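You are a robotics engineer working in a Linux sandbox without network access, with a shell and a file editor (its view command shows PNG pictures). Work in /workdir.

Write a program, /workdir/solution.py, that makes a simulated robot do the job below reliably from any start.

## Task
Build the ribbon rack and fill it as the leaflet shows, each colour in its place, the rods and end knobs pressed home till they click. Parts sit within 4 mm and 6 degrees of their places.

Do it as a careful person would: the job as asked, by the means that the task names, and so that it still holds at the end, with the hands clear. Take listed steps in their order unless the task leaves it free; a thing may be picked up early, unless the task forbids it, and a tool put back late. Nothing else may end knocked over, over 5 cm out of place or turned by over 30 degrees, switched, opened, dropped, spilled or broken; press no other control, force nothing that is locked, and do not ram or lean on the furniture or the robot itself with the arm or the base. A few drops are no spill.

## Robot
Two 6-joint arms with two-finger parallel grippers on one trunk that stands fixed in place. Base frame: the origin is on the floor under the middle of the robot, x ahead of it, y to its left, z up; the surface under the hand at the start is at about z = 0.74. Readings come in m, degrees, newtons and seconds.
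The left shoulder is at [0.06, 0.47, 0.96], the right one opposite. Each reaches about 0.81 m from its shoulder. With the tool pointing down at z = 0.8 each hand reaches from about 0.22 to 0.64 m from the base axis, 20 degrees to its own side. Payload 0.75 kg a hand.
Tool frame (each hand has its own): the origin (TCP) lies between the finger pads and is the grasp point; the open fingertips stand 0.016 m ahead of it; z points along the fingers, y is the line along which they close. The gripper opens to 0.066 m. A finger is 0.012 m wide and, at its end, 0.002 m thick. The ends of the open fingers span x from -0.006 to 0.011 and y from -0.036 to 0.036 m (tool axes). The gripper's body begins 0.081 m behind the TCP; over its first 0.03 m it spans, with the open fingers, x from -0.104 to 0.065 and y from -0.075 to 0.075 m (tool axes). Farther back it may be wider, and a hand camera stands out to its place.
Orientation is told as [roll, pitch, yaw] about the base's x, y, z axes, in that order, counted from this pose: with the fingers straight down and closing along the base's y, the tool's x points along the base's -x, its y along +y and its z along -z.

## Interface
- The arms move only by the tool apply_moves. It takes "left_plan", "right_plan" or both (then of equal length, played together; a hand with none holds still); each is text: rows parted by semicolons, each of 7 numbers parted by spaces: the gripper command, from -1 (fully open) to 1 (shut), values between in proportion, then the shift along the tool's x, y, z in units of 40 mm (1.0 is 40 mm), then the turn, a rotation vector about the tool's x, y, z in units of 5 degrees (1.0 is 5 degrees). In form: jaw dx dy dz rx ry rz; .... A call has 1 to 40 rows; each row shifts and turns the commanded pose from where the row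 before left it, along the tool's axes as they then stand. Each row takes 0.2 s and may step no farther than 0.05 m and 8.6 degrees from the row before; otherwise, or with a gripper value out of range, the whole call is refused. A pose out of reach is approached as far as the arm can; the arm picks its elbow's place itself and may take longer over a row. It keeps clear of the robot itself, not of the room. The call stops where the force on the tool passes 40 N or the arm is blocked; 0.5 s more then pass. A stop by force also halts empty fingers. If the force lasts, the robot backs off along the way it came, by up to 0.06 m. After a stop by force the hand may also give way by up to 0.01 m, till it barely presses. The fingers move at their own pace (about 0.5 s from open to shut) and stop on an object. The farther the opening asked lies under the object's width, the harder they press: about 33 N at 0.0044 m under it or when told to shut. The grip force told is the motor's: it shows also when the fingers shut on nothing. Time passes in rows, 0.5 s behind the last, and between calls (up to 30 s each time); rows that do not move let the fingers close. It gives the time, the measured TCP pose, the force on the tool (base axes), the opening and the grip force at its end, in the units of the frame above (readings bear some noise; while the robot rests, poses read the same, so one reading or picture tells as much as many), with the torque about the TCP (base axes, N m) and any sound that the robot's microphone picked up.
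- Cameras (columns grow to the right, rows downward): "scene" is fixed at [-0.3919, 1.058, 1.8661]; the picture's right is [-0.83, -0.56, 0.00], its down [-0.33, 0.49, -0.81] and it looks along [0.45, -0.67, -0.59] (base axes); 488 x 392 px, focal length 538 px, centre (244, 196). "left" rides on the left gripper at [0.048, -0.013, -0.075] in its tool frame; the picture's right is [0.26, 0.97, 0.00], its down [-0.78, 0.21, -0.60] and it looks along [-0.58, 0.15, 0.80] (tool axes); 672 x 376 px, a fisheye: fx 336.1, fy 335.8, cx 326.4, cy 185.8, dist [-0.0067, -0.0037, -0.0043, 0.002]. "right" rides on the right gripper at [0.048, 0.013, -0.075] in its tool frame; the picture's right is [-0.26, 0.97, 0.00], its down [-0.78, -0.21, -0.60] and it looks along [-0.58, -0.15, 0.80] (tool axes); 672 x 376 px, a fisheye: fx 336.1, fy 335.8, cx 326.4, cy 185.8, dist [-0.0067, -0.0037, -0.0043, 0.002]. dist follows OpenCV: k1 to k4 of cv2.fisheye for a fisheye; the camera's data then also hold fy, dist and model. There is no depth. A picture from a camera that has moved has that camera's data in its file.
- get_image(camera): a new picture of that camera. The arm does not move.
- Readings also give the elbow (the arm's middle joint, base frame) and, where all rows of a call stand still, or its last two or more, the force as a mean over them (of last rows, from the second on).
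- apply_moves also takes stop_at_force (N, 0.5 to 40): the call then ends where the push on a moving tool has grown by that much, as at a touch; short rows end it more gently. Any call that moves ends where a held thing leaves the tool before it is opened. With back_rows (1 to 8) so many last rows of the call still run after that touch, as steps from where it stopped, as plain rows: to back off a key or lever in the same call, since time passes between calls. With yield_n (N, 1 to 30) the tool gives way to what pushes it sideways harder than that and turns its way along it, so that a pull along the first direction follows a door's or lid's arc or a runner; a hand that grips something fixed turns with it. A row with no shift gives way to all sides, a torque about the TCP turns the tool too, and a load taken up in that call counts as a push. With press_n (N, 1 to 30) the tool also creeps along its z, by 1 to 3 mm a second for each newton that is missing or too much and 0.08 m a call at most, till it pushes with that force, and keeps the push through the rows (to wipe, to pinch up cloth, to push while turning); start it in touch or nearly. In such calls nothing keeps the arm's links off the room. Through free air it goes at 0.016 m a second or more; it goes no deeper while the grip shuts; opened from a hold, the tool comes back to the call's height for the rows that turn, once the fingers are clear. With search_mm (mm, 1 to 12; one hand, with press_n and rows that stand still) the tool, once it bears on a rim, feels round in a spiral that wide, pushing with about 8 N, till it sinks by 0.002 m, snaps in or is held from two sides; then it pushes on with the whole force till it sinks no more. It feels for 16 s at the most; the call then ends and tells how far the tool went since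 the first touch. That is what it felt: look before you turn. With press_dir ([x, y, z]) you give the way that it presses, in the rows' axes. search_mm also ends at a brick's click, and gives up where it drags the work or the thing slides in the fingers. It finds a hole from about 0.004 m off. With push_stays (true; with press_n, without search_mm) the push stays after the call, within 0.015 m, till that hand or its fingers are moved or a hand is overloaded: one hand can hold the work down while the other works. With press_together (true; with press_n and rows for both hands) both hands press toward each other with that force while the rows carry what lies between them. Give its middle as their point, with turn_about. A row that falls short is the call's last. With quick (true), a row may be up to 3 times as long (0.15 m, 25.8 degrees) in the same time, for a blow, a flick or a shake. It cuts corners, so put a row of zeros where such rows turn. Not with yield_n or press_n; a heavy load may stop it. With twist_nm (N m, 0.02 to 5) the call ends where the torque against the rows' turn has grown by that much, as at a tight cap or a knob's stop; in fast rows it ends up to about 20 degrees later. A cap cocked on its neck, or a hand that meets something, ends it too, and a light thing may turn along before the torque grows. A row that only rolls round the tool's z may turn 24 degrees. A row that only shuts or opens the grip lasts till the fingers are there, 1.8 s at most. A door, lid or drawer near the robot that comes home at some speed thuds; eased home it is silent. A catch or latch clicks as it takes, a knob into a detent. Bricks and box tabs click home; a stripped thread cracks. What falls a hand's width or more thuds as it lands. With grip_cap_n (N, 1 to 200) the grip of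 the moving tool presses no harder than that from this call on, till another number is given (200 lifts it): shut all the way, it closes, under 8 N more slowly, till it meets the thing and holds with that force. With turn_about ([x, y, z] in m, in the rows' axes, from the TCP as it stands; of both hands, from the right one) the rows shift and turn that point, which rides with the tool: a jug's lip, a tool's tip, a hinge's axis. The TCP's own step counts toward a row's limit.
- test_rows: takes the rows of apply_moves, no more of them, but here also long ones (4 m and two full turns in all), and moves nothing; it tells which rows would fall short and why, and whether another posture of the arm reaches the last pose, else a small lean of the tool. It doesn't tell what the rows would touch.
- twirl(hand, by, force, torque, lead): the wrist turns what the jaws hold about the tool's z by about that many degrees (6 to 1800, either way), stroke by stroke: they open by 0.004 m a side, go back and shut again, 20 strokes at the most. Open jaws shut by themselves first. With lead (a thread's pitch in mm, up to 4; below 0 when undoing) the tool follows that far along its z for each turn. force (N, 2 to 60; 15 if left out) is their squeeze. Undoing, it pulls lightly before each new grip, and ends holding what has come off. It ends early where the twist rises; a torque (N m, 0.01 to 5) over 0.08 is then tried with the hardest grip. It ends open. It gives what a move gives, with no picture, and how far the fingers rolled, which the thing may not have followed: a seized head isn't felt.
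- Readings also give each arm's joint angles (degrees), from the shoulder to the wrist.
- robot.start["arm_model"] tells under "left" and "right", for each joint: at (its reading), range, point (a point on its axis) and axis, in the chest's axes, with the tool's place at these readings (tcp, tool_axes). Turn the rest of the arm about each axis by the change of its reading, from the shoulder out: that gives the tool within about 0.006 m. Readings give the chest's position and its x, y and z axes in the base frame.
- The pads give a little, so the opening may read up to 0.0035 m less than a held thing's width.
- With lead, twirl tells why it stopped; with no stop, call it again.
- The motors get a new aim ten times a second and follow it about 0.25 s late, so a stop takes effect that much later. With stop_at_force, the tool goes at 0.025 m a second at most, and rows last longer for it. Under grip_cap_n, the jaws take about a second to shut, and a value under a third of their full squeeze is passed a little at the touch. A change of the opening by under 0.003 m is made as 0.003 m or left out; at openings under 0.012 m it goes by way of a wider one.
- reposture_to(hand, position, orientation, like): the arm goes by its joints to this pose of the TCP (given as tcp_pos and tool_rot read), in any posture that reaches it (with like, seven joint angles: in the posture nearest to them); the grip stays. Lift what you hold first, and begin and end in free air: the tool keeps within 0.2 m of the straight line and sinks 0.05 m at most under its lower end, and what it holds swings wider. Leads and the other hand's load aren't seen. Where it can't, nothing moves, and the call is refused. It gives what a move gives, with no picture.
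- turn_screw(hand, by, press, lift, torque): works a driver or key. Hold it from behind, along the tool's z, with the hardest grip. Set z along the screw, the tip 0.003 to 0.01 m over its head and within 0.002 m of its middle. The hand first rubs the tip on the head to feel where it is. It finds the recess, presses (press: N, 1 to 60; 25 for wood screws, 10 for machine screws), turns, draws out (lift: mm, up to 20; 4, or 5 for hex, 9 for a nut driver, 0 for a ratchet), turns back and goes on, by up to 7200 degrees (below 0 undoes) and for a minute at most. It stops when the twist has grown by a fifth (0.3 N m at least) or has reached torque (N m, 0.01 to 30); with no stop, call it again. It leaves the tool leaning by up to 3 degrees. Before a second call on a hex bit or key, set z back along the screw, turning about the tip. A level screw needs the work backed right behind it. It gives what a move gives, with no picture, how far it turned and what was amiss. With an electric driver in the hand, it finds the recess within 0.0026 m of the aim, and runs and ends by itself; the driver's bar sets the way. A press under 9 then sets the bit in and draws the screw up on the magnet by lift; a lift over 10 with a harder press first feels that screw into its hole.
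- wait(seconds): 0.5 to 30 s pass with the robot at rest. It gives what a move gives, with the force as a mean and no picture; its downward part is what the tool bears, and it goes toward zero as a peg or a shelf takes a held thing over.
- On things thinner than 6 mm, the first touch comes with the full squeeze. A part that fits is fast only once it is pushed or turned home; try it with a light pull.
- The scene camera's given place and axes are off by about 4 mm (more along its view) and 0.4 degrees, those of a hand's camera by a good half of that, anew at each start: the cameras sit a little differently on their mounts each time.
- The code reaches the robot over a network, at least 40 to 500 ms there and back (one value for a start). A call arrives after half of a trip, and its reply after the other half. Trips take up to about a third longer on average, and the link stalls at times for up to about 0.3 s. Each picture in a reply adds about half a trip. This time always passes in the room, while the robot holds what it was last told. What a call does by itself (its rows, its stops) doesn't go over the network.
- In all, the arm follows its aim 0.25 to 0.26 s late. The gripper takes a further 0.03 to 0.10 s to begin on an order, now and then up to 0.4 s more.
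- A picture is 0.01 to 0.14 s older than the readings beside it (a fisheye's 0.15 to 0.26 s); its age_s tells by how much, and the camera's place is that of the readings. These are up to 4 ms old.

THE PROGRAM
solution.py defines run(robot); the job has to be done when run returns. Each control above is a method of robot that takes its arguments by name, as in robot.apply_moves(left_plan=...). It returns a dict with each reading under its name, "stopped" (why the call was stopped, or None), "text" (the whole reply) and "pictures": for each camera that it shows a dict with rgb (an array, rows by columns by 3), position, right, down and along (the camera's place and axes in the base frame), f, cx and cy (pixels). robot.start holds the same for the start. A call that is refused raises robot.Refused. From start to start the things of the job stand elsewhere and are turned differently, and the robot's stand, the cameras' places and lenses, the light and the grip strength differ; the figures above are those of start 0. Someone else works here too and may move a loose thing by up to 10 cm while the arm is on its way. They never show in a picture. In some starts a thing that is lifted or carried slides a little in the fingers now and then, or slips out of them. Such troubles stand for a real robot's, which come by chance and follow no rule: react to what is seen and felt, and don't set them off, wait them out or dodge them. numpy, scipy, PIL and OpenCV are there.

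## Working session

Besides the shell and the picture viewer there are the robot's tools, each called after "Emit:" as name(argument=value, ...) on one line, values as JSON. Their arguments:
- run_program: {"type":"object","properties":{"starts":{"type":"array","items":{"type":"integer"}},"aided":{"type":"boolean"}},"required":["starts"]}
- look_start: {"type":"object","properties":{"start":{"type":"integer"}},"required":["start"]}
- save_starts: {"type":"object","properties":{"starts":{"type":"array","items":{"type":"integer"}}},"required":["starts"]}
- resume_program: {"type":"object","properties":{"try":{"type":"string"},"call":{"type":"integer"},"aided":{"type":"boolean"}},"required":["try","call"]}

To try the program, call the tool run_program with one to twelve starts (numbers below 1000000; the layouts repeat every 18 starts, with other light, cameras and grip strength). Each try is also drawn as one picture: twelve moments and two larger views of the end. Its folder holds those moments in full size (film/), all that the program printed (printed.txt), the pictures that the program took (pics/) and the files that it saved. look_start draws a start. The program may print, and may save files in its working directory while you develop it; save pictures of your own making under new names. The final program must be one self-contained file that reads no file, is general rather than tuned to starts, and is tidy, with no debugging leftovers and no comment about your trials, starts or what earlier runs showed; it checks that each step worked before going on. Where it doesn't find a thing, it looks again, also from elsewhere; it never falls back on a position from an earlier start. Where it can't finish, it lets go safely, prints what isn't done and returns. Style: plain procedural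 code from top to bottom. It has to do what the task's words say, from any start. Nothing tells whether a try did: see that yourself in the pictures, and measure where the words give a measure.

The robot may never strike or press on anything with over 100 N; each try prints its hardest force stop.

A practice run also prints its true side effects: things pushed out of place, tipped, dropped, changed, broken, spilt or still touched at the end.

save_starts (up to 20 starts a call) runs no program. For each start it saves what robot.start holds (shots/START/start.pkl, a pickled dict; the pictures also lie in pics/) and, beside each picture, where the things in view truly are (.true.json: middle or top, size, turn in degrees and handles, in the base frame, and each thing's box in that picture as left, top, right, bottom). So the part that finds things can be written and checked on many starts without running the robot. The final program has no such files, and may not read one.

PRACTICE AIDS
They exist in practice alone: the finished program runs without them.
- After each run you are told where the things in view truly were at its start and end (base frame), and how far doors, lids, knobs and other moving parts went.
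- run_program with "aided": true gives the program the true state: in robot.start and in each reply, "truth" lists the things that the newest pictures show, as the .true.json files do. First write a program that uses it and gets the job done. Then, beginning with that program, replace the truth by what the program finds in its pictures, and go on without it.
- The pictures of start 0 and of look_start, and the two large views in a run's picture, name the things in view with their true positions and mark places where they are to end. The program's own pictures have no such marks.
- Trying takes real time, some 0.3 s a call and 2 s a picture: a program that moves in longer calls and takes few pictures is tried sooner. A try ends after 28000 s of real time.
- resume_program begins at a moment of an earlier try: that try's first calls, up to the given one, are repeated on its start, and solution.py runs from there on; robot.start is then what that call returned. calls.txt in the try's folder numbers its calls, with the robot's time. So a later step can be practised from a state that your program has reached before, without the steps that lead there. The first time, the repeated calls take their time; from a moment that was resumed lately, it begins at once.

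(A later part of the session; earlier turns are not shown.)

```bash
cd /workdir && grep -nE "==|step|TROUBLE|STOP|GIVEN" runs/030_start292/log.txt | cut -c1-200 | tail -30
```

```text
150:== done rod 1 call 110
151:step left rod 2 merit 0.75 G [ -2.  -4.  10. 116. 113.  -5.] q [ 13.  43.  83.  19.  42. -90.]
159:step right rod 2 merit 0.65 G [   9.  -25.    0.   38. -104. -104.] q [ 33.  38.  71.  71.  81. -19.]
170:== held rod 2 call 127
211:== done rod 2 call 154
212:step left rod 3 merit 0.81 G [ -2.  -4.  10. 116. 113.  -5.] q [ 14.  35.  98.  22.  35. -93.]
220:step right rod 3 merit 0.62 G [   9.  -25.   -2.   28.  -98. -104.] q [ 33.  38.  72.  75.  82. -13.]
231:== held rod 3 call 171
279:== done rod 3 call 202
280:step right spool 6 merit 0.96 G [   0.    2.    1. -121.  121.   13.] q [ 15.  34. 100.  16.  43. -79.]
288:== held spool 6 call 209
303:== done spool 6 call 219
304:step right spool 11 merit 0.75 G [   0.    0.    6. -115.  115.   22.] q [  1.  45.  79.  26.  56. -96.]
312:== held spool 11 call 226
327:== done spool 11 call 236
328:step right spool 2 merit 0.79 G [ -0.  -0.   6. 115. 115. -22.] q [ 36.  31. 106. -19.  60. 144.]
336:== held spool 2 call 243
351:== done spool 2 call 253
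352:step right spool 9 merit 0.66 G [   0.    0.    6. -115.  115.   22.] q [ 13.  50.  68.  25.  57. -82.]
360:== held spool 9 call 260
375:TROUBLE spool 9 the spool 9 is not seen in its place
386:step right spool 9 merit 0.55 G [  -1.    0.    6. -113.  109.   12.] q [ 52.  29. 102.   9.  25. -41.]
394:== held spool 9 call 287
397:TROUBLE spool 9 the rack is not where it was
445:TROUBLE spool 9 the base is not in sight
493:TROUBLE spool 9 the base is not in sight
541:TROUBLE spool 9 the base is not in sight
589:TROUBLE spool 9 the base is not in sight
590:GIVEN UP the spool 9 would not go in
597:== end call 422
```

View /workdir/runs/030_start292/film.png

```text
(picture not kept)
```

```bash
cd /workdir && sed -n 328,400p runs/030_start292/log.txt | cut -c1-260
```

```text
step right spool 2 merit 0.79 G [ -0.  -0.   6. 115. 115. -22.] q [ 36.  31. 106. -19.  60. 144.]
  #237 r t448 n29 at [ 389. -280.  840.] err [ 1.3  0.7 -1.3  0.1 -0.1 -0.1] F [-0.2, 0.0, 2.2] gap 65.3 g 0.0
  #238 r see tray:77/0.99 s1:23/0.96 s2:104/0.93 s3:55/0.93 s4:32/0.88 s7:17/1.00 s8:5/1.00 s10:17/1.00
  #239 r t451 n2 at [ 388. -296.  803.] err [ 1.  -0.1 -0.2  0.  -0.1 -0.1] F [0.7, 0.9, 2.3] gap 65.3 g 0.1
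  #240 r see f-1:77/0.84 tray:83/1.00 s1:26/1.00 s2:128/0.95 s3:66/0.86 s4:27/1.00
  #241 r t453 n3 at [ 386. -306.  781.] err [ 0.4 -1.1  0.2  0.2  0.1  0. ] F [1.1, 1.5, 1.9] gap 65.3 g 0.0
  #242 r t455 n0 at [ 386. -306.  781.] err  F [-0.6, -1.0, 7.1] gap 54.3 g 33.3
  #243 r t457 n4 at [ 386. -307.  820.] err [ 0.  -0.4 -1.1 -0.2 -0.2 -0.3] F [0.4, 0.0, -2.9] gap 54.3 g 32.8
== held spool 2 call 243
  #244 r t465 n31 at [ 350. -136.  815.] err [ 0.9  1.5 -1.2 -0.1 -0.2  0.3] F [0.5, 1.0, 2.8] gap 54.3 g 32.7
  #245 r see f1:66/0.79 base:115/1.00 bar:19/1.00 up:42/0.68 rod1:12/1.00 rod2:31/0.93 s2:109/0.93 s6:20/0.50 s11:76/0.86
  #246 r t468 n3 at [ 354. -109.  815.] err [ 2.6  0.7 -0.8 -0.3 -0.2  0.1] F [-3.0, -3.8, 0.7] gap 54.3 g 33.9
  #247 r see f1:66/0.77 base:104/1.00 bar:18/0.93 up:38/0.89 rod2:34/0.89 s2:109/0.93 s6:39/0.64 s11:70/0.80
   lined up spool 2 [0. 0. 0.] [ 2.5  1.2 -0.7 -0.1 -0.2  0.3] hold [   4.3   -0.     5.5  113.2 -109.5  -11.4]
  #248 r t471 n8 at [354. -85. 817.] err [ 0.3 -0.1  0.3 -0.2 -0.2  0.2] F [-3.1, -3.8, -0.4] gap 54.3 g 32.9
  #249 r see f1:66/0.76 base:77/1.00 bar:22/0.95 up:39/0.95 rod1:0/0.00 rod2:17/0.88 s2:109/0.97 s6:39/0.79 s11:36/0.97
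   entered spool 2 8 7.6 [  0.3 -48.1   0.4   0.1  -0.3   0.3]
  #250 r t475 n7 at [360. -37. 817.] err [ 0.8  0.2  0.3 -0.1  0.1 -0. ] F [-3.7, -5.9, 0.4] gap 54.3 g 32.9
   seated spool 2 [ 0.7  0.2  0.3 -0.1  0.1 -0. ]
  #251 r t477 n0 at [361. -37. 817.] err  F [0.4, -0.8, -0.8] gap 65.3 g 0.1
  #252 r t479 n4 at [350. -54. 863.] err [-0.1  0.2  0.5 -0.1  0.2  0.1] F [3.8, 5.3, -1.5] gap 65.3 g 0.1
  #253 r see mat:16/1.00 base:91/1.00 bar:35/1.00 up:69/0.96 rod1:38/0.99 rod2:52/0.97 rod3:12/1.00 knob1:11/1.00 s2:96/0.96 s6:40/0.90 s11:41/0.78
   placed spool 2 96/0.96 [-0.1 -0.4 -1.8  0.2  0.  -0.7] base [415.7 -56.1 768.2   0.    0.   -5.8]
== done spool 2 call 253
step right spool 9 merit 0.66 G [   0.    0.    6. -115.  115.   22.] q [ 13.  50.  68.  25.  57. -82.]
  #254 r t486 n13 at [ 584. -295.  838.] err [-0.4  2.2 -2.3 -0.1 -0.2 -0.1] F [1.9, 0.6, 3.0] gap 65.3 g 0.0
  #255 r see mat:14/1.00 tray:55/0.96 base:41/0.88 up:37/0.97 rod3:22/1.00 s1:17/0.76 s5:69/0.90 s9:105/0.89 s10:20/1.00
  #256 r t488 n2 at [ 584. -280.  803.] err [-1.   2.   0.6 -0.2  0.  -0.1] F [-7.8, -1.5, 1.4] gap 65.3 g 0.1
  #257 r see mat:12/1.00 tray:54/1.00 base:17/1.00 up:25/0.96 rod3:14/0.93 s5:77/0.90 s9:128/0.91 s10:25/1.00
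  #258 r t490 n3 at [ 588. -272.  780.] err [ 1.5  1.2  0.2 -0.1  0.   0. ] F [-8.1, -1.7, 1.5] gap 65.3 g 0.0
  #259 r t492 n0 at [ 589. -271.  781.] err  F [-3.6, -0.4, 2.1] gap 54.3 g 33.3
  #260 r t494 n4 at [ 588. -271.  820.] err [-1.5 -0.4 -0.5 -0.   0.2 -0.1] F [0.1, -0.7, -2.8] gap 54.3 g 33.1
== held spool 9 call 260
  #261 r t499 n16 at [ 344. -136.  816.] err [-1.  -0.5 -0.  -0.1  0.2  0.2] F [-0.4, -0.3, 1.3] gap 54.3 g 32.7
  #262 r see base:61/1.00 bar:36/0.95 up:66/0.64 rod1:6/0.67 rod2:27/0.89 s2:74/0.88 s6:19/0.53 s9:109/0.94 s11:34/0.91
  #263 r t502 n3 at [ 349. -110.  817.] err [ 1.1 -0.9  0.7 -0.   0.  -0.1] F [-1.8, -4.6, 2.5] gap 54.3 g 32.8
  #264 r see base:84/1.00 bar:36/0.96 up:62/0.77 rod2:20/0.84 rod3:4/1.00 s2:59/0.81 s6:39/0.64 s9:109/0.95 s11:37/0.89
   lined up spool 9 [0. 0. 0.] [ 1.1 -0.7  0.8 -0.1 -0.1 -0.1] hold [  4.3  -0.1   6.5 103.2 -88.8  15.7]
  #265 r t506 n9 at [351. -86. 816.] err [ 0.5 -1.3  0.4 -0.1  0.1 -0. ] F [-1.8, -3.7, 2.1] gap 54.3 g 33.3
  #266 r see base:83/1.00 bar:40/0.92 up:81/0.96 rod2:25/0.84 rod3:21/0.86 s2:42/0.71 s6:39/0.72 s9:109/0.95 s11:36/0.92
   entered spool 9 8 6.6 [  0.2 -31.1   0.7  -0.2  -0.   -0. ]
  #267 r t509 n4 at [353. -55. 816.] err [-0.3 -0.7  0.1 -0.1 -0.2 -0.1] F [-2.3, -4.5, 1.9] gap 54.3 g 33.2
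   seated spool 9 [-0.2 -0.7  0.1 -0.1 -0.2 -0. ]
  #268 r t511 n0 at [353. -55. 817.] err  F [0.4, 0.6, 0.5] gap 65.3 g 0.1
  #269 r t513 n4 at [322. -71. 852.] err [ 0.3  0.  -0.   0.1 -0.2 -0.1] F [2.8, 4.9, -3.7] gap 65.3 g 0.0
  #270 r see mat:16/0.94 base:47/0.98 bar:44/0.95 up:105/0.99 rod1:31/1.00 rod2:53/0.92 rod3:53/0.94 s2:42/0.90 s6:36/0.94 s9:97/0.87 s11:40/1.00
   placed spool 9 97/0.87 [ 0.3 -5.1 -1.8  0.3 -0.   0.5] base [415.9 -56.6 768.2   0.1   0.   -5.7]
TROUBLE spool 9 the spool 9 is not seen in its place
  #271 l t519 n15 at [ 300.  361. 1029.] err [ 0.1  0.9 -0.5  0.   0.  -0.3] F [5.3, -2.4, 1.7] gap 0.0 g 26.2
  #272 r t523 n14 at [ 299. -361. 1030.] err [-0.8 -0.6 -0.2 -0.2 -0.2  0.2] F [4.7, 3.2, 1.3] gap 65.3 g 0.0
  #273 r t525 n5 at [ 310. -179. 1013.] err [-1.6 -0.9  1.4  0.2  0.1  0.1] F [-3.4, -3.9, -1.0] gap 65.3 g 0.1
  #274 r see mat:21/1.00 tray:86/0.97 base:95/0.94 up:60/1.00 rod1:9/0.92 rod2:37/0.92 rod3:36/0.86 knob2:7/1.00 knob3:12/1.00 s1:30/0.83 s2:15/1.00 s5:25/1.00 s6:9/0.78 s7:33/0.94 s8:33/0.94 s9:39/0.79 s10:21/1.00 s11:11/0.91 s12:27/0.89
  #275 r t528 n3 at [ 306. -132.  971.] err [-1.2 -1.5  0.5  0.  -0.   0.1] F [-3.3, -3.8, -1.5] gap 65.3 g 0.0
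  #276 r see mat:15/1.00 tray:67/0.94 base:112/0.90 up:68/1.00 rod1:16/0.91 rod2:57/0.98 rod3:40/0.90 s1:33/1.00 s2:11/0.91 s3:46/0.89 s4:22/0.77 s5:28/0.96 s6:4/0.75 s7:35/0.91 s8:36/0.94 s9:41/0.83 s10:25/0.92 s11:7/1.00 s12:28/0.96
  #277 r t531 n3 at [ 289. -155.  949.] err [-1.5 -0.6  0.9 -0.   0.1  0. ] F [3.5, 5.5, 0.6] gap 65.3 g 0.1
  #278 r see mat:18/1.00 tray:80/1.00 base:129/0.93 up:94/0.98 rod1:16/0.89 rod2:49/0.97 rod3:36/0.94 knob1:10/1.00 knob2:11/0.93 knob3:14/1.00 s1:36/1.00 s2:20/1.00 s3:7/1.00 s5:31/1.00 s6:21/0.81 s7:37/0.92 s9:45/0.80 s10:26/1.00 s11:20/0.85
  #279 r t534 n5 at [307. -85. 905.] err [ 0.5 -0.2 -0.3 -0.1  0.  -0. ] F [-3.3, -4.6, 0.0] gap 65.3 g 0.1
  #280 r see mat:8/0.75 tray:64/0.94 base:116/0.98 up:65/1.00 rod1:13/0.82 rod2:69/0.97 rod3:54/0.93 s1:52/0.94 s2:29/1.00 s3:32/0.88 s5:12/1.00 s6:6/0.83 s7:40/1.00 s8:13/0.69 s9:44/1.00 s11:15/1.00 s12:15/1.00
step right spool 9 merit 0.55 G [  -1.    0.    6. -113.  109.   12.] q [ 52.  29. 102.   9.  25. -41.]
  #281 r t540 n9 at [344. -85. 874.] err [ 0.   0.  -0.6 -0.2 -0.  -0.1] F [3.6, 5.4, -0.9] gap 65.3 g 0.0
  #282 r see mat:16/1.00 base:101/0.99 bar:33/1.00 up:72/0.86 rod1:28/0.96 rod2:37/0.90 knob1:9/1.00 s2:38/0.89 s6:33/0.91 s9:92/0.84 s11:35/0.97
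  #283 r t542 n3 at [352. -71. 836.] err [-0.1 -0.7 -0.7  0.1 -0.  -0.1] F [-2.5, -4.5, 0.6] gap 65.3 g 0.1
  #284 r see base:80/1.00 bar:24/0.99 up:57/0.96 rod1:40/1.00 rod2:27/0.93 s2:42/0.74 s6:43/0.84 s9:113/0.87 s11:41/0.98
  #285 r t545 n3 at [357. -62. 815.] err [-0.1 -0.8  0.2  0.1  0.   0. ] F [-3.3, -3.7, 2.4] gap 65.3 g 0.1
  #286 r t547 n0 at [357. -61. 815.] err  F [-2.3, -4.6, 0.9] gap 54.5 g 33.1
  #287 r t549 n4 at [354. -67. 838.] err [ -3.   -6.4 -17.2  -1.9   1.1  -0.1] F [2.0, 0.8, -14.8] gap 54.5 g 33.2
== held spool 9 call 287
  #288 r t552 n9 at [ 344. -135.  824.] err [-1.   2.5  8.5  0.8 -0.3  0.3] F [-5.1, -3.3, 2.9] gap 54.5 g 32.6
  #289 r see f-1:63/0.84 base:62/0.18 bar:34/0.38 up:68/0.04 rod2:30/0.43 s2:64/0.16 s6:20/0.20 s9:109/0.79 s11:31/0.23
TROUBLE spool 9 the rack is not where it was
  #290   heard: thud
  #290 r t559 n14 at [ 300. -361. 1021.] err [ 0.4 -0.8 -9.2 -0.2  1.2 -0.2] F [1.1, 0.9, -16.5] gap 54.5 g 33.0
  #291 l t562 n8 at [ 327.   77. 1014.] err [0.5 0.9 2.4 0.2 0.3 0.1] F [-3.7, 6.7, -2.4] gap 66.0 g 0.0
```

```bash
cd /workdir/w && cat p4_find.py
```

```text
# ---------------------------------------------------------------- finding things

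def footprints(group, T, eye, height, size, cell):
    """For each colour of some shapes that lie at T: where the eye sees it, cast on a level plane."""
    labels = np.zeros((size, size), np.uint8)
    colours = sorted({form["colour"] for form, _ in group})
    for form, place in group:
        for solid in form["solids"]:
            rays = apply(T @ place, solid["corners"]) - eye
            cast = eye[:2] + rays[:, :2] * (height - eye[2]) / np.minimum(rays[:, 2:], -0.02)
            corners = cv2.convexHull(((cast - T[:2, 3]) / cell + size // 2).astype(np.float32))
            cv2.fillConvexPoly(labels, (corners * 16).astype(np.int32), colours.index(form["colour"]) + 1, shift=4)
    return {colour: (labels == k + 1).astype(np.float32) for k, colour in enumerate(colours)}


def scan(view, group, rest, centre, reach, yaws, cell, known=()):
    """Slides and turns a group of shapes over the picture, as it lies level in a resting pose. Gives the
    best pose for each turn with its score (1 at the most), the best first. known: things that cover their places."""
    eye = where(view["hand"] + " eye")[:3, 3]
    radius = max(np.linalg.norm(apply(place, solid["corners"]), axis=1).max()
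                 for form, place in group for solid in form["solids"])
    half = int((radius * 1.3 + 0.012) / cell)
    steps = np.arange(-int(reach / cell) - half, int(reach / cell) + half + 1) * cell
    grid = np.stack(np.broadcast_arrays(centre[0] + steps, centre[1] + steps[:, None], rest[2, 3]), -1)
    pixels, shown = plane_pixels(view, grid)
    shown &= sample(paint(view, known, 2), pixels) < 0.5
    tints = tint(sample(view["image"], pixels)) - view["white"]
    evidence = {colour: ((2 * likeness(tints, colour) - 1) * shown).astype(np.float32)
                for colour in {form["colour"] for form, _ in group}}
    band = np.ones((2 * int(np.clip(radius / 12 / cell, 2, 3)) + 1,) * 2)
    results = []
    for yaw in yaws:
        T = pose(turn(Z, yaw), [centre[0], centre[1], 0]) @ rest
        scores = 0
        for colour, inside in footprints(group, T, eye, rest[2, 3], 2 * half + 1, cell).items():
            rim, around = inside - cv2.erode(inside, band), cv2.dilate(inside, band) - inside
            template = sum(share * mask / (mask.sum() + 1) for share, mask in ((0.3, inside), (0.3, rim), (-0.4, around)))
            scores = scores + cv2.matchTemplate(evidence[colour], template, cv2.TM_CCORR) / len(evidence)
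        _, score, _, (column, row) = cv2.minMaxLoc(scores)
        results.append((score, moved(T, [steps[column + half], steps[row + half], 0])))
    return sorted(results, key=lambda result: -result[0])


def seen(marks, name, share=0.6, count=12, kinds=(OUTLINE, HOLLOW, FAINT)):
    points, found = support(marks.get(name, NO_MARKS), kinds)
    return points >= count and found >= share


def save_filter():
    return snapshot(), world["cov"].copy(), {n: (t["parent"], t["lost"]) for n, t in things.items()}


def restore_filter(saved):
    world["cov"] = saved[1].copy()
    for name, (parent, lost) in saved[2].items():
        things[name].update(parent=parent, lost=lost)
    correct(saved[0], np.zeros(len(saved[1])))


def find_eye(view):
    """Finds how a camera sits on its hand by the fingers' outlines. Gives the share of them that was found."""
    hand, fits = view["hand"], []
    eye, fingers = hand + " eye", [f"{hand} finger {side}" for side in (-1, 1)]
    for step in np.ndindex(3, 3, 3):
        put(eye, hand, moved(MOUNT[hand], (np.array(step) - 1) * 3 * MM), spread(1.5, 0.2))
        share = support(np.vstack(list(settle(view, fingers)[1].values())))[1]
        fits.append((share - apart(MOUNT[hand], things[eye]["pose"])[0] * 4, things[eye]["pose"]))
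    share, T = max(fits, key=lambda option: option[0])
    put(eye, hand, pose(MOUNT[hand][:3, :3], T[:3, 3]), spread(0.8, 0.25))
    fit(view, fingers)
    view["fingers"] = paint(view, fingers, 5)
    return share


def freedom(name):
    """The frame, given in a thing's own, in whose xy plane it may slide: that of the pads, the level or, for
    a hand, that of the other hand's picture."""
    if name in HANDS:
        return pose(on(name, OTHER[name] + " eye")[:3, :3])
    if things[name]["parent"] in HANDS:
        return inverse(things[name]["pose"]) @ pose(turn(X, 90), [0.0025, 0, 0.008])
    return pose(where(name)[:3, :3].T)


def unsettle(name, mm, degrees):
    """Allows for a thing having slid."""
    A, tilt = adjoint(freedom(name)), degrees / 4 * (things[name]["parent"] in HANDS)
    loosen(name, A @ spread([mm, mm, mm * (name in HANDS)], [tilt, tilt, degrees]) @ A.T)


def joined(marks):
    """The marks of several pictures, by thing."""
    return {name: np.vstack([one.get(name, NO_MARKS) for one in marks]) for name in things if any(name in one for one in marks)}


def fit_all(views, sought):
    for view in views:
        fit(view, sought)
    return joined([view["marks"] for view in views])


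def second_guess(views, name, before, sought, steps):
    """Tries whether a thing fits the pictures better some steps off (along, across and round), starting from
    the filter as it was before them. Gives the filter from which the better fit starts."""
    first, first_marks = save_filter(), [view["marks"] for view in views]
    shown = [[other for other in marks if riding(other, name)] for marks in first_marks]
    mm = 8 if name in HANDS else 6 if things[name]["parent"] in HANDS else 12
    degrees = 2 if name in HANDS else 4 if name in HOLDERS else 12
    best = -np.inf, None
    for x, y, z in steps:
        restore_filter(before)
        F, marks = freedom(name), []
        things[name]["pose"] = things[name]["pose"] @ F @ shift(x * mm, y * mm, 0) @ pose(turn(Z, z * degrees)) @ inverse(F)
        unsettle(name, mm * 0.6, degrees * 0.6)
        for view, names in zip(views, shown):
            if names:
                world["cov"], found = settle(view, names)
                marks.append(found)
        score, share = agreement(joined(marks), name)
        if score > best[0]:
            best = score, things[name]["pose"]
        if share > 0.87 and score > 30:
            break
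    restore_filter(before)
    things[name]["pose"] = best[1]
    unsettle(name, mm * 0.6, degrees * 0.6)
    guess = save_filter()
    if agreement(fit_all(views, sought), name)[0] > max(0, agreement(joined(first_marks), name)[0]) * 1.1 + 8:
        return guess
    restore_filter(first)
    for view, marks in zip(views, first_marks):
        view["marks"] = marks
    return before


def follow(views, names):
    """Corrects the filter by some pictures, minding that these things may have slid. Gives the marks."""
    sought = list(dict.fromkeys(root(name) for name in names if not lost(name)))
    before = save_filter()
    marks = fit_all(views, sought)
    near = [(x, y, 0) for x in (0, -1, 1) for y in (0, -1, 1)] + [(0, 0, -1), (0, 0, 1)]
    far = [(x, y, z) for z in sorted(range(-8, 9), key=abs) for x, y in ((0, 0), (2, 0), (-2, 0), (0, 2), (0, -2))]
    for name in sought:
        for share, steps in [(0.8, near)] + [(0.65, far)] * (things[name]["parent"] in HANDS):
            if agreement(marks, name)[1] < share:
                before = second_guess(views, name, before, sought, steps)
                marks = joined([view["marks"] for view in views])
    return marks


HOLDERS = ("mat", "tray", "base")
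SPOOL_HOMES = [(x, y, 34) for x in (-98, 0, 98) for y in (84, 28, -28, -84)]
RODS, KNOBS, SPOOLS = ([f"{kind} {k + 1}" for k in range(n)] for kind, n in (("rod", 3), ("knob", 3), ("spool", 12)))
LEAFLET = [("red", "orange", "yellow", "green", "blue"), ("purple", "pink", "purple", "pink"), ("teal", "black", "teal")]
SPOOL_COLOURS = [colour for row in LEAFLET for colour in row]


def add_parts():
    """Enters all things, as not yet found, with the parts in their holders."""
    for name, form in (("mat", mat_shape()), ("tray", tray_shape()), ("base", base_shape()), ("bar", bar_shape()),
                       ("stand", stand_shape())):
        put(name, None, np.eye(4), spread(0, 0), form)
        things[name]["lost"] = True
    put("slab", None, np.eye(4), spread(0, 0), slab_shape())
    put("upright", "mat", shift(-0.3, -0.6, 7 + TENON), spread([0.5, 0.3, 0.1], [0.3, 0.1, 0.2]), upright_shape())
    for name, home, end in zip(RODS, ROD_HOMES, ROD_ENDS):
        put(name, "mat", shift(*home), spread([0.3, 0.7, 0.2], [0.2, 0, 0.3]), rod_shape(end))
    for name, home in zip(KNOBS, KNOB_HOMES):
        put(name, "mat", shift(*home), spread([0.3, 0.7, 0.2], [0.3, 0, 0.5]), knob_shape())
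    for name, home in zip(SPOOLS, SPOOL_HOMES):
        put(name, "tray", shift(*home), spread([0.3, 0.7, 0.2], [0.3, 0, 0.3]), spool_shape("ribbon"))


def read_colours(view):
    """Adds what the picture shows of each spool's colour to its votes."""
    camera = where(view["hand"] + " eye")
    for name in SPOOLS:
        T = where(name)
        up = unit((inverse(T) @ camera)[:3, 3] * [1, 0, 1])
        rim = np.array([turn(Y, a) @ up * SPOOL_RADIUS * MM + Y * y * MM for a in range(-40, 41, 10) for y in (-3, 0, 3)])
        pixels, shown = plane_pixels(view, apply(T, rim))
        tints = tint(sample(view["image"], pixels[shown])) - view["white"]
        votes = np.array([likeness(tints, colour).sum() for colour in SPOOL_COLOURS])
        things[name]["votes"] = things[name].get("votes", 0) + votes
    rows, columns = linear_sum_assignment([-np.sqrt(things[name]["votes"]) for name in SPOOLS])
    for row, column in zip(rows, columns):
        things[SPOOLS[row]]["shape"]["colour"] = SPOOL_COLOURS[column]
        things[SPOOLS[row]]["sure"] = things[SPOOLS[row]]["votes"][column] > max(8, 0.8 * things[SPOOLS[row]]["votes"].max())


def sunk(name):
    """Whether a part would lie inside something other than the mat or the tray."""
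    if name in HOLDERS:
        return False
    around = obstacles(name, ["mat", "tray", "stand"] + family("left") + family("right"))
    return clearance(apply(where(name), skin(things[name]["shape"])), around, 0, 0) < -4 * MM


def try_poses(view, name, candidates, cov):
    """Fits a thing to the picture from each of some poses in the room, and keeps the fit with the most edge
    points found, of two much alike the earlier. A thing that is about where it was known to be corrects the
    arm's errors too. Gives the filter as it was."""
    eye, saved, best = view["hand"] + " eye", save_filter(), None
    for T in candidates:
        off = to_twist(inverse(where(name)) @ T)
        if lost(name) or off @ np.linalg.solve(doubt(name, eye) + cov(T) + spread(3, 2), off) > 16:
            put(name, None, T, cov(T))
        else:
            measure(name, eye, inverse(where(eye)) @ T, cov(T) + spread(3, 2))
        fit(view, [name])
        score = agreement(view["marks"], name)[0] - 1000 * sunk(name)
        if best is None or score > best[0] + 2:
            best = score, view["marks"], save_filter()
        restore_filter(saved)
    restore_filter(best[2])
    view["marks"] = best[1]
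    return saved


def level(mm, degrees, up=0.1, tilt=0.05):
    """The covariance of a thing that lies on something level, as a function of its pose."""
    return lambda T: spread([mm, mm, up], [tilt, tilt, degrees], T[:3, :3].T)


def find_holder(view, name, centre, yaws):
    """Looks for the mat, the tray or the base, with the parts that are on it."""
    parts = sorted(family(name)[1:], key=lambda part: on(name, part)[2, 3])
    group = [(things[one]["shape"], on(name, one)) for one in [name] + parts]
    rest = pose(None, [0, 0, TABLE + BASE_SIZE[2] * MM * (name == "base")])
    T = scan(view, group, rest, centre, 0.2, yaws, 5 * MM)[0][1]
    T = scan(view, group, rest, T[:2, 3], 0.05, heading(T) + np.arange(-6, 7, 2), 3 * MM)[0][1]
    bare = name == "base" and not parts
    saved = try_poses(view, name, [T @ pose(turn(Z, yaw)) for yaw in ((0, 90, 180, 270) if bare else (0,))], level(8, 3))
    marks = view["marks"]
    shown = [part for part in parts if seen(marks, part, 0, 8)]
    if (seen(marks, name, 0.7, 50) and 2 * sum(seen(marks, part, 0.6, 8) for part in shown) >= len(shown)
            and (not bare or seen(marks, name, 0.6, 30, [HOLLOW]))):
        return True
    restore_filter(saved)
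    return False


def rests(name):
    """The ways a part can lie on something level: its pose over that, and through how many degrees it may be turned."""
    if name == "bar":
        return [(shift(0, 0, BAR_FOOT), 180)] + [(shift(0, 0, 7.5) @ pose(turn(Y, a)), 360) for a in (90, 112)]
    if name == "upright":
        return [(shift(0, 0, TENON), 360)] + [(shift(0, 0, UPRIGHT_HALF) @ pose(turn(X, a)), 360) for a in (90, -90)]
    if name in RODS:
        return [(shift(0, 0, 11.2) @ pose(turn(X, 3.5)), 360)]
    radius, half = (SPOOL_RADIUS, SPOOL_WIDTH / 2) if name in SPOOLS else (KNOB_RADIUS, KNOB_HALF)
    flat = [(shift(0, 0, half) @ pose(turn(X, a)), 1) for a in ((90,) if name in SPOOLS else (90, -90))]
    return flat + [(shift(0, 0, radius), 180 if name in SPOOLS else 360)]


def ground(points):
    """The height of the table, or of the holder that lies on it, under the highest placed of some points."""
    height = TABLE
    for name in HOLDERS:
        plate = things[name]["shape"]["solids"][0]["corners"]
        local = apply(inverse(where(name)), points)
        if not lost(name) and ((local > plate.min(0)) & (local < plate.max(0)))[:, :2].all(1).any():
            height = max(height, apply(where(name), plate)[:, 2].max())
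    return height


def loose_poses(view, name, centre):
    """The poses at which a picture may show a part that lies about by itself."""
    form, eye = things[name]["shape"], where(view["hand"] + " eye")[:3, 3]
    alike = [other for other, thing in things.items() if thing["shape"] and thing["shape"]["colour"] == form["colour"]
             and not lost(other) and other not in (name, *HOLDERS)] + ["tray"] * (name == "bar")
    candidates = []
    for rest, turns in rests(name):
        found = scan(view, [(form, np.eye(4))], moved(rest, Z * (TABLE + 4 * MM)), centre, 0.18, range(0, turns, 10),
                     2 * MM, alike)
        kept = []
        for score, T in found:
            if len(kept) < 3 and score > 0.1 and all(apart(T, other)[0] > 0.012 or apart(T, other)[1] > 25 for other in kept):
                kept.append(T)
        for T in kept:
            rise = ground(T[None, :3, 3]) - TABLE - 4 * MM
            candidates.append(moved(T, (eye - T[:3, 3]) * rise / (eye[2] - T[2, 3])))
    return [T for T in candidates if T[0, 3] > world["middle"][0] - 0.195]      # short of the table's brown edge


def find_loose(view, name, centre, followed):
    """Looks for a part that lies about by itself. If it has been followed in this picture, that fit stays
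    unless another is clearly better."""
    present, marks, axis = save_filter(), view["marks"], where(name)[:3, 1]
    candidates = loose_poses(view, name, centre)
    least = agreement(marks, name)[0] * 1.1 + 3 if followed else 0
    things[name].update(parent=None, pose=where(name), lost=True)
    if candidates:
        without = try_poses(view, name, sorted(candidates, key=lambda T: -T[:3, 1] @ axis), level(4, 6, 3, 6))
        if seen(view["marks"], name, 0.7, 14) and agreement(view["marks"], name)[0] > least and not sunk(name):
            return True
        restore_filter(without)
    if followed:
        restore_filter(present)
        view["marks"] = marks
    return followed


def tell_ends(view, name):
    """Turns a knob's pose end for end if the face in view lacks the hole that it should have, or the other way round."""
    hand, thing = view["hand"], things[name]
    T = on(hand + " eye", name)
    eye = inverse(T)[:3, 3]
    spokes = apply(T, np.array([Y * np.sign(eye[1]) * KNOB_HALF + turn(Y, angle) @ X * radius for angle in range(0, 360, 30)
                                for radius in (1, 2, 3, 3.6, 4.2, 4.8, 7, 8.5)]) * MM)
    pixels = project(view["lens"], spokes)
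    others = [other for other in things if things[other]["shape"] and not lost(other) and other not in (name, hand)]
    if (abs(unit(eye)[1]) < 0.36 or np.linalg.norm(eye) > 0.28 or not in_frame(view, pixels).all()
            or hidden(hand, spokes, others).any()):
        return
    light = sample(view["image"], pixels).mean(1).reshape(12, -1) + 5
    if (np.median(light[:, :-2].min(1) / light[:, -2:].mean(1)) < 0.7) != (eye[1] > 0):
        thing["pose"] = thing["pose"] @ pose(turn(X, 180))
        signs = np.array([1, -1, -1, 1, -1, -1])
        world["cov"][thing["at"], :] *= signs[:, None]
        world["cov"][:, thing["at"]] *= signs
```

```bash
cd /workdir/w && cat p5_move.py; grep -nE "^[A-Z_, ]+ = " p2_shapes.py
```

```text
# ---------------------------------------------------------------- moving
# A joint rests short of its command: it sags under the arm's weight, and friction holds it within a band.
# A second filter follows the commanded pose, the sags and the bands, and the commands lead by that lag.

LAG = np.array([-2.6, -1.5, -1.0, -1.0, 0.15, 1.04, 0.43, 0.16, 0.21, 0.13])     # four sags a metre, six bands
LAG_SPREAD = np.array([0.35, 0.5, 2.0, 2.0, 0.03, 0.12, 0.07, 0.04, 0.04, 0.04])
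AIM_NOISE = spread(0.55, 0.15)
STIFFNESS = np.array([2.8, 4.2, 4.0, 1.15, 2.7, 0.23])                           # N m a degree
OPEN = 66 * MM


class Trouble(Exception):
    """A step has not worked."""


def start_arms(robot):
    start_filter(robot.start)
    world.update(robot=robot, reply=robot.start)
    for hand, arm in arms.items():
        arm.update(opening=OPEN, ways=np.zeros(6), lag=LAG, weight=0, push=np.zeros(6), sighted=False,
                   lag_cov=np.diag(np.r_[np.zeros(6), LAG_SPREAD] ** 2))
        reset_aim(hand, resting_aim(hand), 0.7)


def joint_twists(hand, q):
    """The tool's twist in the room for a degree of each joint."""
    _, points, axes = links(hand, q)
    return np.column_stack([np.cross(points, axes), axes]).T * DEG


def lag_slopes(hand, q, ways):
    T, points, axes = links(hand, q)
    lever = np.einsum("ij,ij->i", np.cross(Z, T[:3, 3] - T[:3, 2] * 0.1 - points), axes)
    return np.hstack([np.diag(lever)[:, 1:5], np.diag(ways * [1, 0.2 + 1.8 * lever[1], 1, 1, 1, 1])])


def lag(hand, q, ways):
    """By how many degrees the commands lie ahead of the joints."""
    arm = arms[hand]
    T = links(hand, q)[0]
    force = arm["push"][:3] + Z * arm["weight"]
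    wrench = np.r_[force, np.cross(T[:3, 3], force) + arm["push"][3:]]
    return lag_slopes(hand, q, ways) @ arm["lag"] + wrench @ joint_twists(hand, q) / DEG / STIFFNESS


def push_with(hand, force=(0, 0, 0), point=(0, 0, 0), torque=(0, 0, 0)):
    """From now on the commands lead by as much as a hand needs for a force at a point of the room and a torque."""
    arms[hand]["push"] = np.r_[force, np.cross(point - where(hand)[:3, 3], force) + torque]


def resting_aim(hand):
    """The command that keeps an arm where it is."""
    q = joints_for(hand, arms[hand]["read"])
    return links(hand, q + lag(hand, q, np.zeros(6)))[0]


def reset_aim(hand, T, share):
    """Takes T for the commanded pose, give or take a share of the bands and sags."""
    arm = arms[hand]
    q = joints_for(hand, T)
    A = joint_twists(hand, q) * share * (arm["lag"][4:] + 0.4)
    arm.update(aim=T, lag_cov=block_diag(A @ A.T, arm["lag_cov"][6:, 6:]))


def learn_lag(hand, before):
    """Corrects the lags by the joints that have clearly moved the way they were led."""
    arm = arms[hand]
    q = joints_for(hand, arm["read"])
    ahead = joints_for(hand, arm["aim"]) - q - lag(hand, q, np.zeros(6))
    beyond = abs(ahead) > lag(hand, q, np.ones(6)) - lag(hand, q, np.zeros(6)) + 0.2
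    led = (arm["ways"] != 0) & ((abs(q - before) > 0.4) | arm["far"])
    arm["ways"], led = np.where(beyond & ~led, np.sign(ahead), arm["ways"]), led | beyond
    if not led.any():
        return
    to_joints = np.linalg.inv(joint_twists(hand, q))
    A = np.hstack([-to_joints, lag_slopes(hand, q, arm["ways"])])[led]
    noise = to_joints @ adjoint(arm["read"])
    noise = (noise @ AIM_NOISE @ noise.T + np.eye(6) * 0.06 ** 2)[np.ix_(led, led)]
    cov = arm["lag_cov"] + np.diag(np.r_[np.zeros(6), LAG_SPREAD * 0.06] ** 2)
    A0 = adjoint(arm["read"])
    cov[:6, :6] += A0 @ spread(0.1, 0.02) @ A0.T
    miss = (joints_for(hand, arm["aim"]) - q - lag(hand, q, arm["ways"]))[led]
    if miss @ np.linalg.solve(A @ cov @ A.T + noise, miss) > 30:
        cov[:6, :6] += A0 @ spread(2, 0.4) @ A0.T
    gain = cov @ A.T @ np.linalg.inv(A @ cov @ A.T + noise)
    change = gain @ miss
    arm.update(aim=from_twist(change[:6]) @ arm["aim"], lag=arm["lag"] + change[6:], lag_cov=cov - gain @ A @ cov)


def reading_for(hand, T):
    """What the readings say when the tool is truly at T."""
    distance, angle = apart(where(hand), T)
    T = T @ from_twist(-to_twist(things[hand]["pose"]) * np.exp(-(distance + angle * 0.003) / 0.06))
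    read = T
    for _ in range(3):
        read = read @ inverse(true_tool(hand, read)[0]) @ T
    return read


def line(A, B, step=30, twist=5):
    """Poses on the straight way from A to B, one for each row; step in mm, twist in degrees."""
    distance, angle = apart(A, B)
    count = int(max(distance / (step * MM), angle / twist)) + 1
    return [blend(A, B, (k + 1) / count) for k in range(count)]


def sweep(hand, A, B):
    """Poses on the way from A to B by the joints."""
    a, b = joints_for(hand, A), joints_for(hand, B)
    poses = [links(hand, a + (b - a) * part)[0] for part in np.linspace(0, 1, 7)]
    distance, angle = np.sum([apart(P, Q) for P, Q in zip(poses, poses[1:])], axis=0)
    count = int(max(distance / 0.04, angle / 7.5)) + 1
    return [links(hand, a + (b - a) * (k + 1) / count)[0] for k in range(count - 1)] + [B]


def rows_for(hand, path, opening):
    """The rows that take the tool along a path of true poses."""
    arm, rows = arms[hand], []
    reached, ways, run = joints_for(hand, arm["read"]), np.zeros(6), np.zeros(6)
    for T in path:
        q = joints_for(hand, reading_for(hand, T))
        step = np.where(abs(q - reached) > 0.05, q - reached, 0)
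        run = np.where(step * run < 0, step, run + step)
        ways, reached = np.sign(run), reached + step
        for aim in line(arm["aim"], links(hand, q + lag(hand, q, ways))[0], 49, 8.4):
            rows.append(np.r_[1 - 2 * opening / OPEN, to_twist(inverse(arm["aim"]) @ aim) / np.repeat([0.04, 5 * DEG], 3)])
            arm["aim"] = aim
    arm.update(ways=np.where(abs(run) > 0.5, ways, 0), far=abs(run) > 2)
    return rows


def held_by(hand):
    return next((name for name, thing in things.items() if thing["parent"] == hand and not name.startswith(hand)), None)


def listen(reply):
    sounds = " ".join(line for line in reply["text"].split("\n") if line.startswith("heard"))
    world["clicked"] = world.get("clicked") or "snap" in sounds or "click" in sounds
    return reply


def take_reply(reply):
    world["reply"] = listen(reply)
    for hand in HANDS:
        note_pose(hand, read_pose(reply, hand))
        note_gap(hand, reply[hand + "_finger_gap"])


def drive(paths, openings=None, rest=2, free=True, **options):
    """Takes the hands along their paths of true poses. free: they are not meant to touch anything."""
    plans, before = {}, {hand: joints_for(hand, arms[hand]["read"]) for hand in paths}
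    for hand, path in paths.items():
        arms[hand]["opening"] = (openings or {}).get(hand, arms[hand]["opening"])
        plans[hand] = rows_for(hand, path, arms[hand]["opening"])
    count = max(len(rows) for rows in plans.values()) + rest
    for hand, rows in plans.items():
        rows += [np.r_[1 - 2 * arms[hand]["opening"] / OPEN, np.zeros(6)]] * (count - len(rows))
    for first in range(0, count, 40):
        texts = {hand + "_plan": "; ".join(" ".join(f"{value:.6f}" for value in row) for row in rows[first:first + 40])
                 for hand, rows in plans.items()}
        take_reply(world["robot"].apply_moves(**texts, **options))
        stopped, cut_short = world["reply"]["stopped"], any("out of reach" in key for key in world["reply"])
        for hand in HANDS:
            if stopped:
                reset_aim(hand, arms[hand]["read"], 0.7)
            elif cut_short and hand in paths:
                reset_aim(hand, resting_aim(hand), 4)
            name = held_by(hand)
            if name and arms[hand]["gap"] < 5 * MM:
                things[name].update(parent=None, pose=where(name), lost=True)
                arms[hand]["weight"] = 0
                raise Trouble(f"the {name} has slipped from the fingers")
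        if stopped:
            raise Trouble(f"a move was stopped: {stopped}")
        if cut_short:
            return
    for hand in paths:
        if free:
            learn_lag(hand, before[hand])


def move(hand, T, step=30, **options):
    drive({hand: line(where(hand), T, step, min(5, step / 2))}, **options)


def grip(hand, opening, rest=3):
    drive({hand: []}, {hand: opening}, rest)


def snap(hand):
    view = make_view(hand, listen(world["robot"].get_image(camera=hand))["pictures"][hand])
    if not arms[hand]["sighted"]:
        arms[hand]["sighted"] = find_eye(view) > 0.9
    return view


def look(hand, sought=()):
    return follow([snap(hand)], sought)


def tool_pose(p, yaw=0, pitch=0):
    """A pose with the fingers down, then swung forward by pitch and turned by yaw."""
    return pose(turn(Z, yaw) @ turn(Y, -pitch) @ DOWN, p)
7:OUTLINE, CREASE, HOLLOW = 0, 1, 2      # an edge shows only against the background, always, or as a dark hole's rim
8:FAINT = 3                              # an outline in front of something of the same colour
89:SLOT_X, SLOT_Y, SLOT_HALF = 15.4, 74.75, 9.1
90:BASE_SIZE, FEET = (120, 110, 28), 2.5
91:BAR_X, BAR_Y, BAR_LEGS = -105.0, -9.9, 50.0
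92:BAR_SHOULDER, BAR_FOOT = 21.0, 33.0
93:UPRIGHT_HALF, TENON = 8.85, 22.3
94:ROD_HOLES = [(-72.0, 42.0), (0.0, 76.9), (72.0, 111.7)]
95:ROD_ENDS = [111.0, 92.7, 74.3]
96:PEG, COLLAR, TIP = 12.0, 7.5, 9.8
97:SPOOL_WIDTH, SPOOL_RADIUS = 18.0, 28.0
98:KNOB_HALF, KNOB_RADIUS = 9.0, 12.95
143:ROD_HOMES = [(119.7 - 52.1 * k, -66.3, 22.3) for k in range(3)]
144:KNOB_HOMES = [(-45.3, -75.9 - 55.2 * k, 19.4) for k in range(3)]
145:BAR_HOME = (-112.3, -121.3, 41.0)
171:FINGER_OUTLINE = [[(9.5, 0, 15.7), (-1.4, 0, 15.7), (-11.7, 2.9, -12), (-23.3, 6.1, -45)],
173:FINGER_BODY = [[(9.5, 0, 15.7), (-1.4, 0, 15.7), (8.4, 2.4, 15.7), (-1, 2.4, 15.7), (13.1, 12.5, -8), (-10, 12.5, -8),
```

```bash
cd /workdir && grep -nE "==|step|TROUBLE|STOP|GIVEN" runs/030_start267/log.txt | cut -c1-200 | tail -28
```

```text
557:== done spool 1 call 408
558:step right spool 12 merit 0.58 G [  -2.   -6.    9. -101.   94.   32.] q [ -25.   45.   88.   51.   65. -141.]
566:== held spool 12 call 415
581:== done spool 12 call 425
582:step left knob 1 merit 0.65 G [ -2.   0.  14. 180.  -0.   0.] q [  39.   34.   97.   -0.   48. -130.]
587:TROUBLE knob 1 the knob 1 is not where it was
600:step left knob 1 merit 0.52 G [  3. -13.   5. -69. 103.  86.] q [ 30.  30. 109.  20.  36.  74.]
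603:TROUBLE knob 1 the knob 1 is not where it was
620:step left knob 1 merit 0.64 G [   3.    0.  -14.    0.    0. -180.] q [  38.   32.  102.   -6.   48. -135.]
628:step right knob 1 merit 0.77 G [-11.  -3.   4. -89.  69. -41.] q [45. 24. 77. 33. 54. 39.]
639:== held knob 1 call 473
704:== done knob 1 call 517
705:step left knob 2 merit 0.72 G [ -0.   5.  12. 116. 116. -21.] q [ 37.  35. 101.  26.  32. -63.]
713:step right knob 2 merit 0.54 G [ -6. -13.   1. -91.  22.  -6.] q [  46.   24.   76.   32.   55. -131.]
724:== held knob 2 call 534
788:== done knob 2 call 576
789:step left knob 3 merit 0.74 G [ -0.   5.  12. 116. 116. -21.] q [ 41.  41.  88.  21.  37. -54.]
797:step right knob 3 merit 0.57 G [   6.  -13.    0.   19. -118. -118.] q [45. 24. 77. 34. 54. 25.]
808:== held knob 3 call 593
812:  #597 STOP stopped in row 3 (right hand): the held thing left the tool; the commanded pose is now the measured one heard: thud
813:TROUBLE knob 3 the knob 3 has slipped from the fingers
871:TROUBLE knob 3 the knob 3 is not in sight
948:TROUBLE knob 3 the knob 3 is not in sight
1007:TROUBLE knob 3 the knob 3 is not in sight
1084:TROUBLE knob 3 the knob 3 is not in sight
1143:TROUBLE knob 3 the knob 3 is not in sight
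1144:GIVEN UP the knob 3 would not go in
1147:== end call 835
```

View /workdir/runs/030_start267/film.png

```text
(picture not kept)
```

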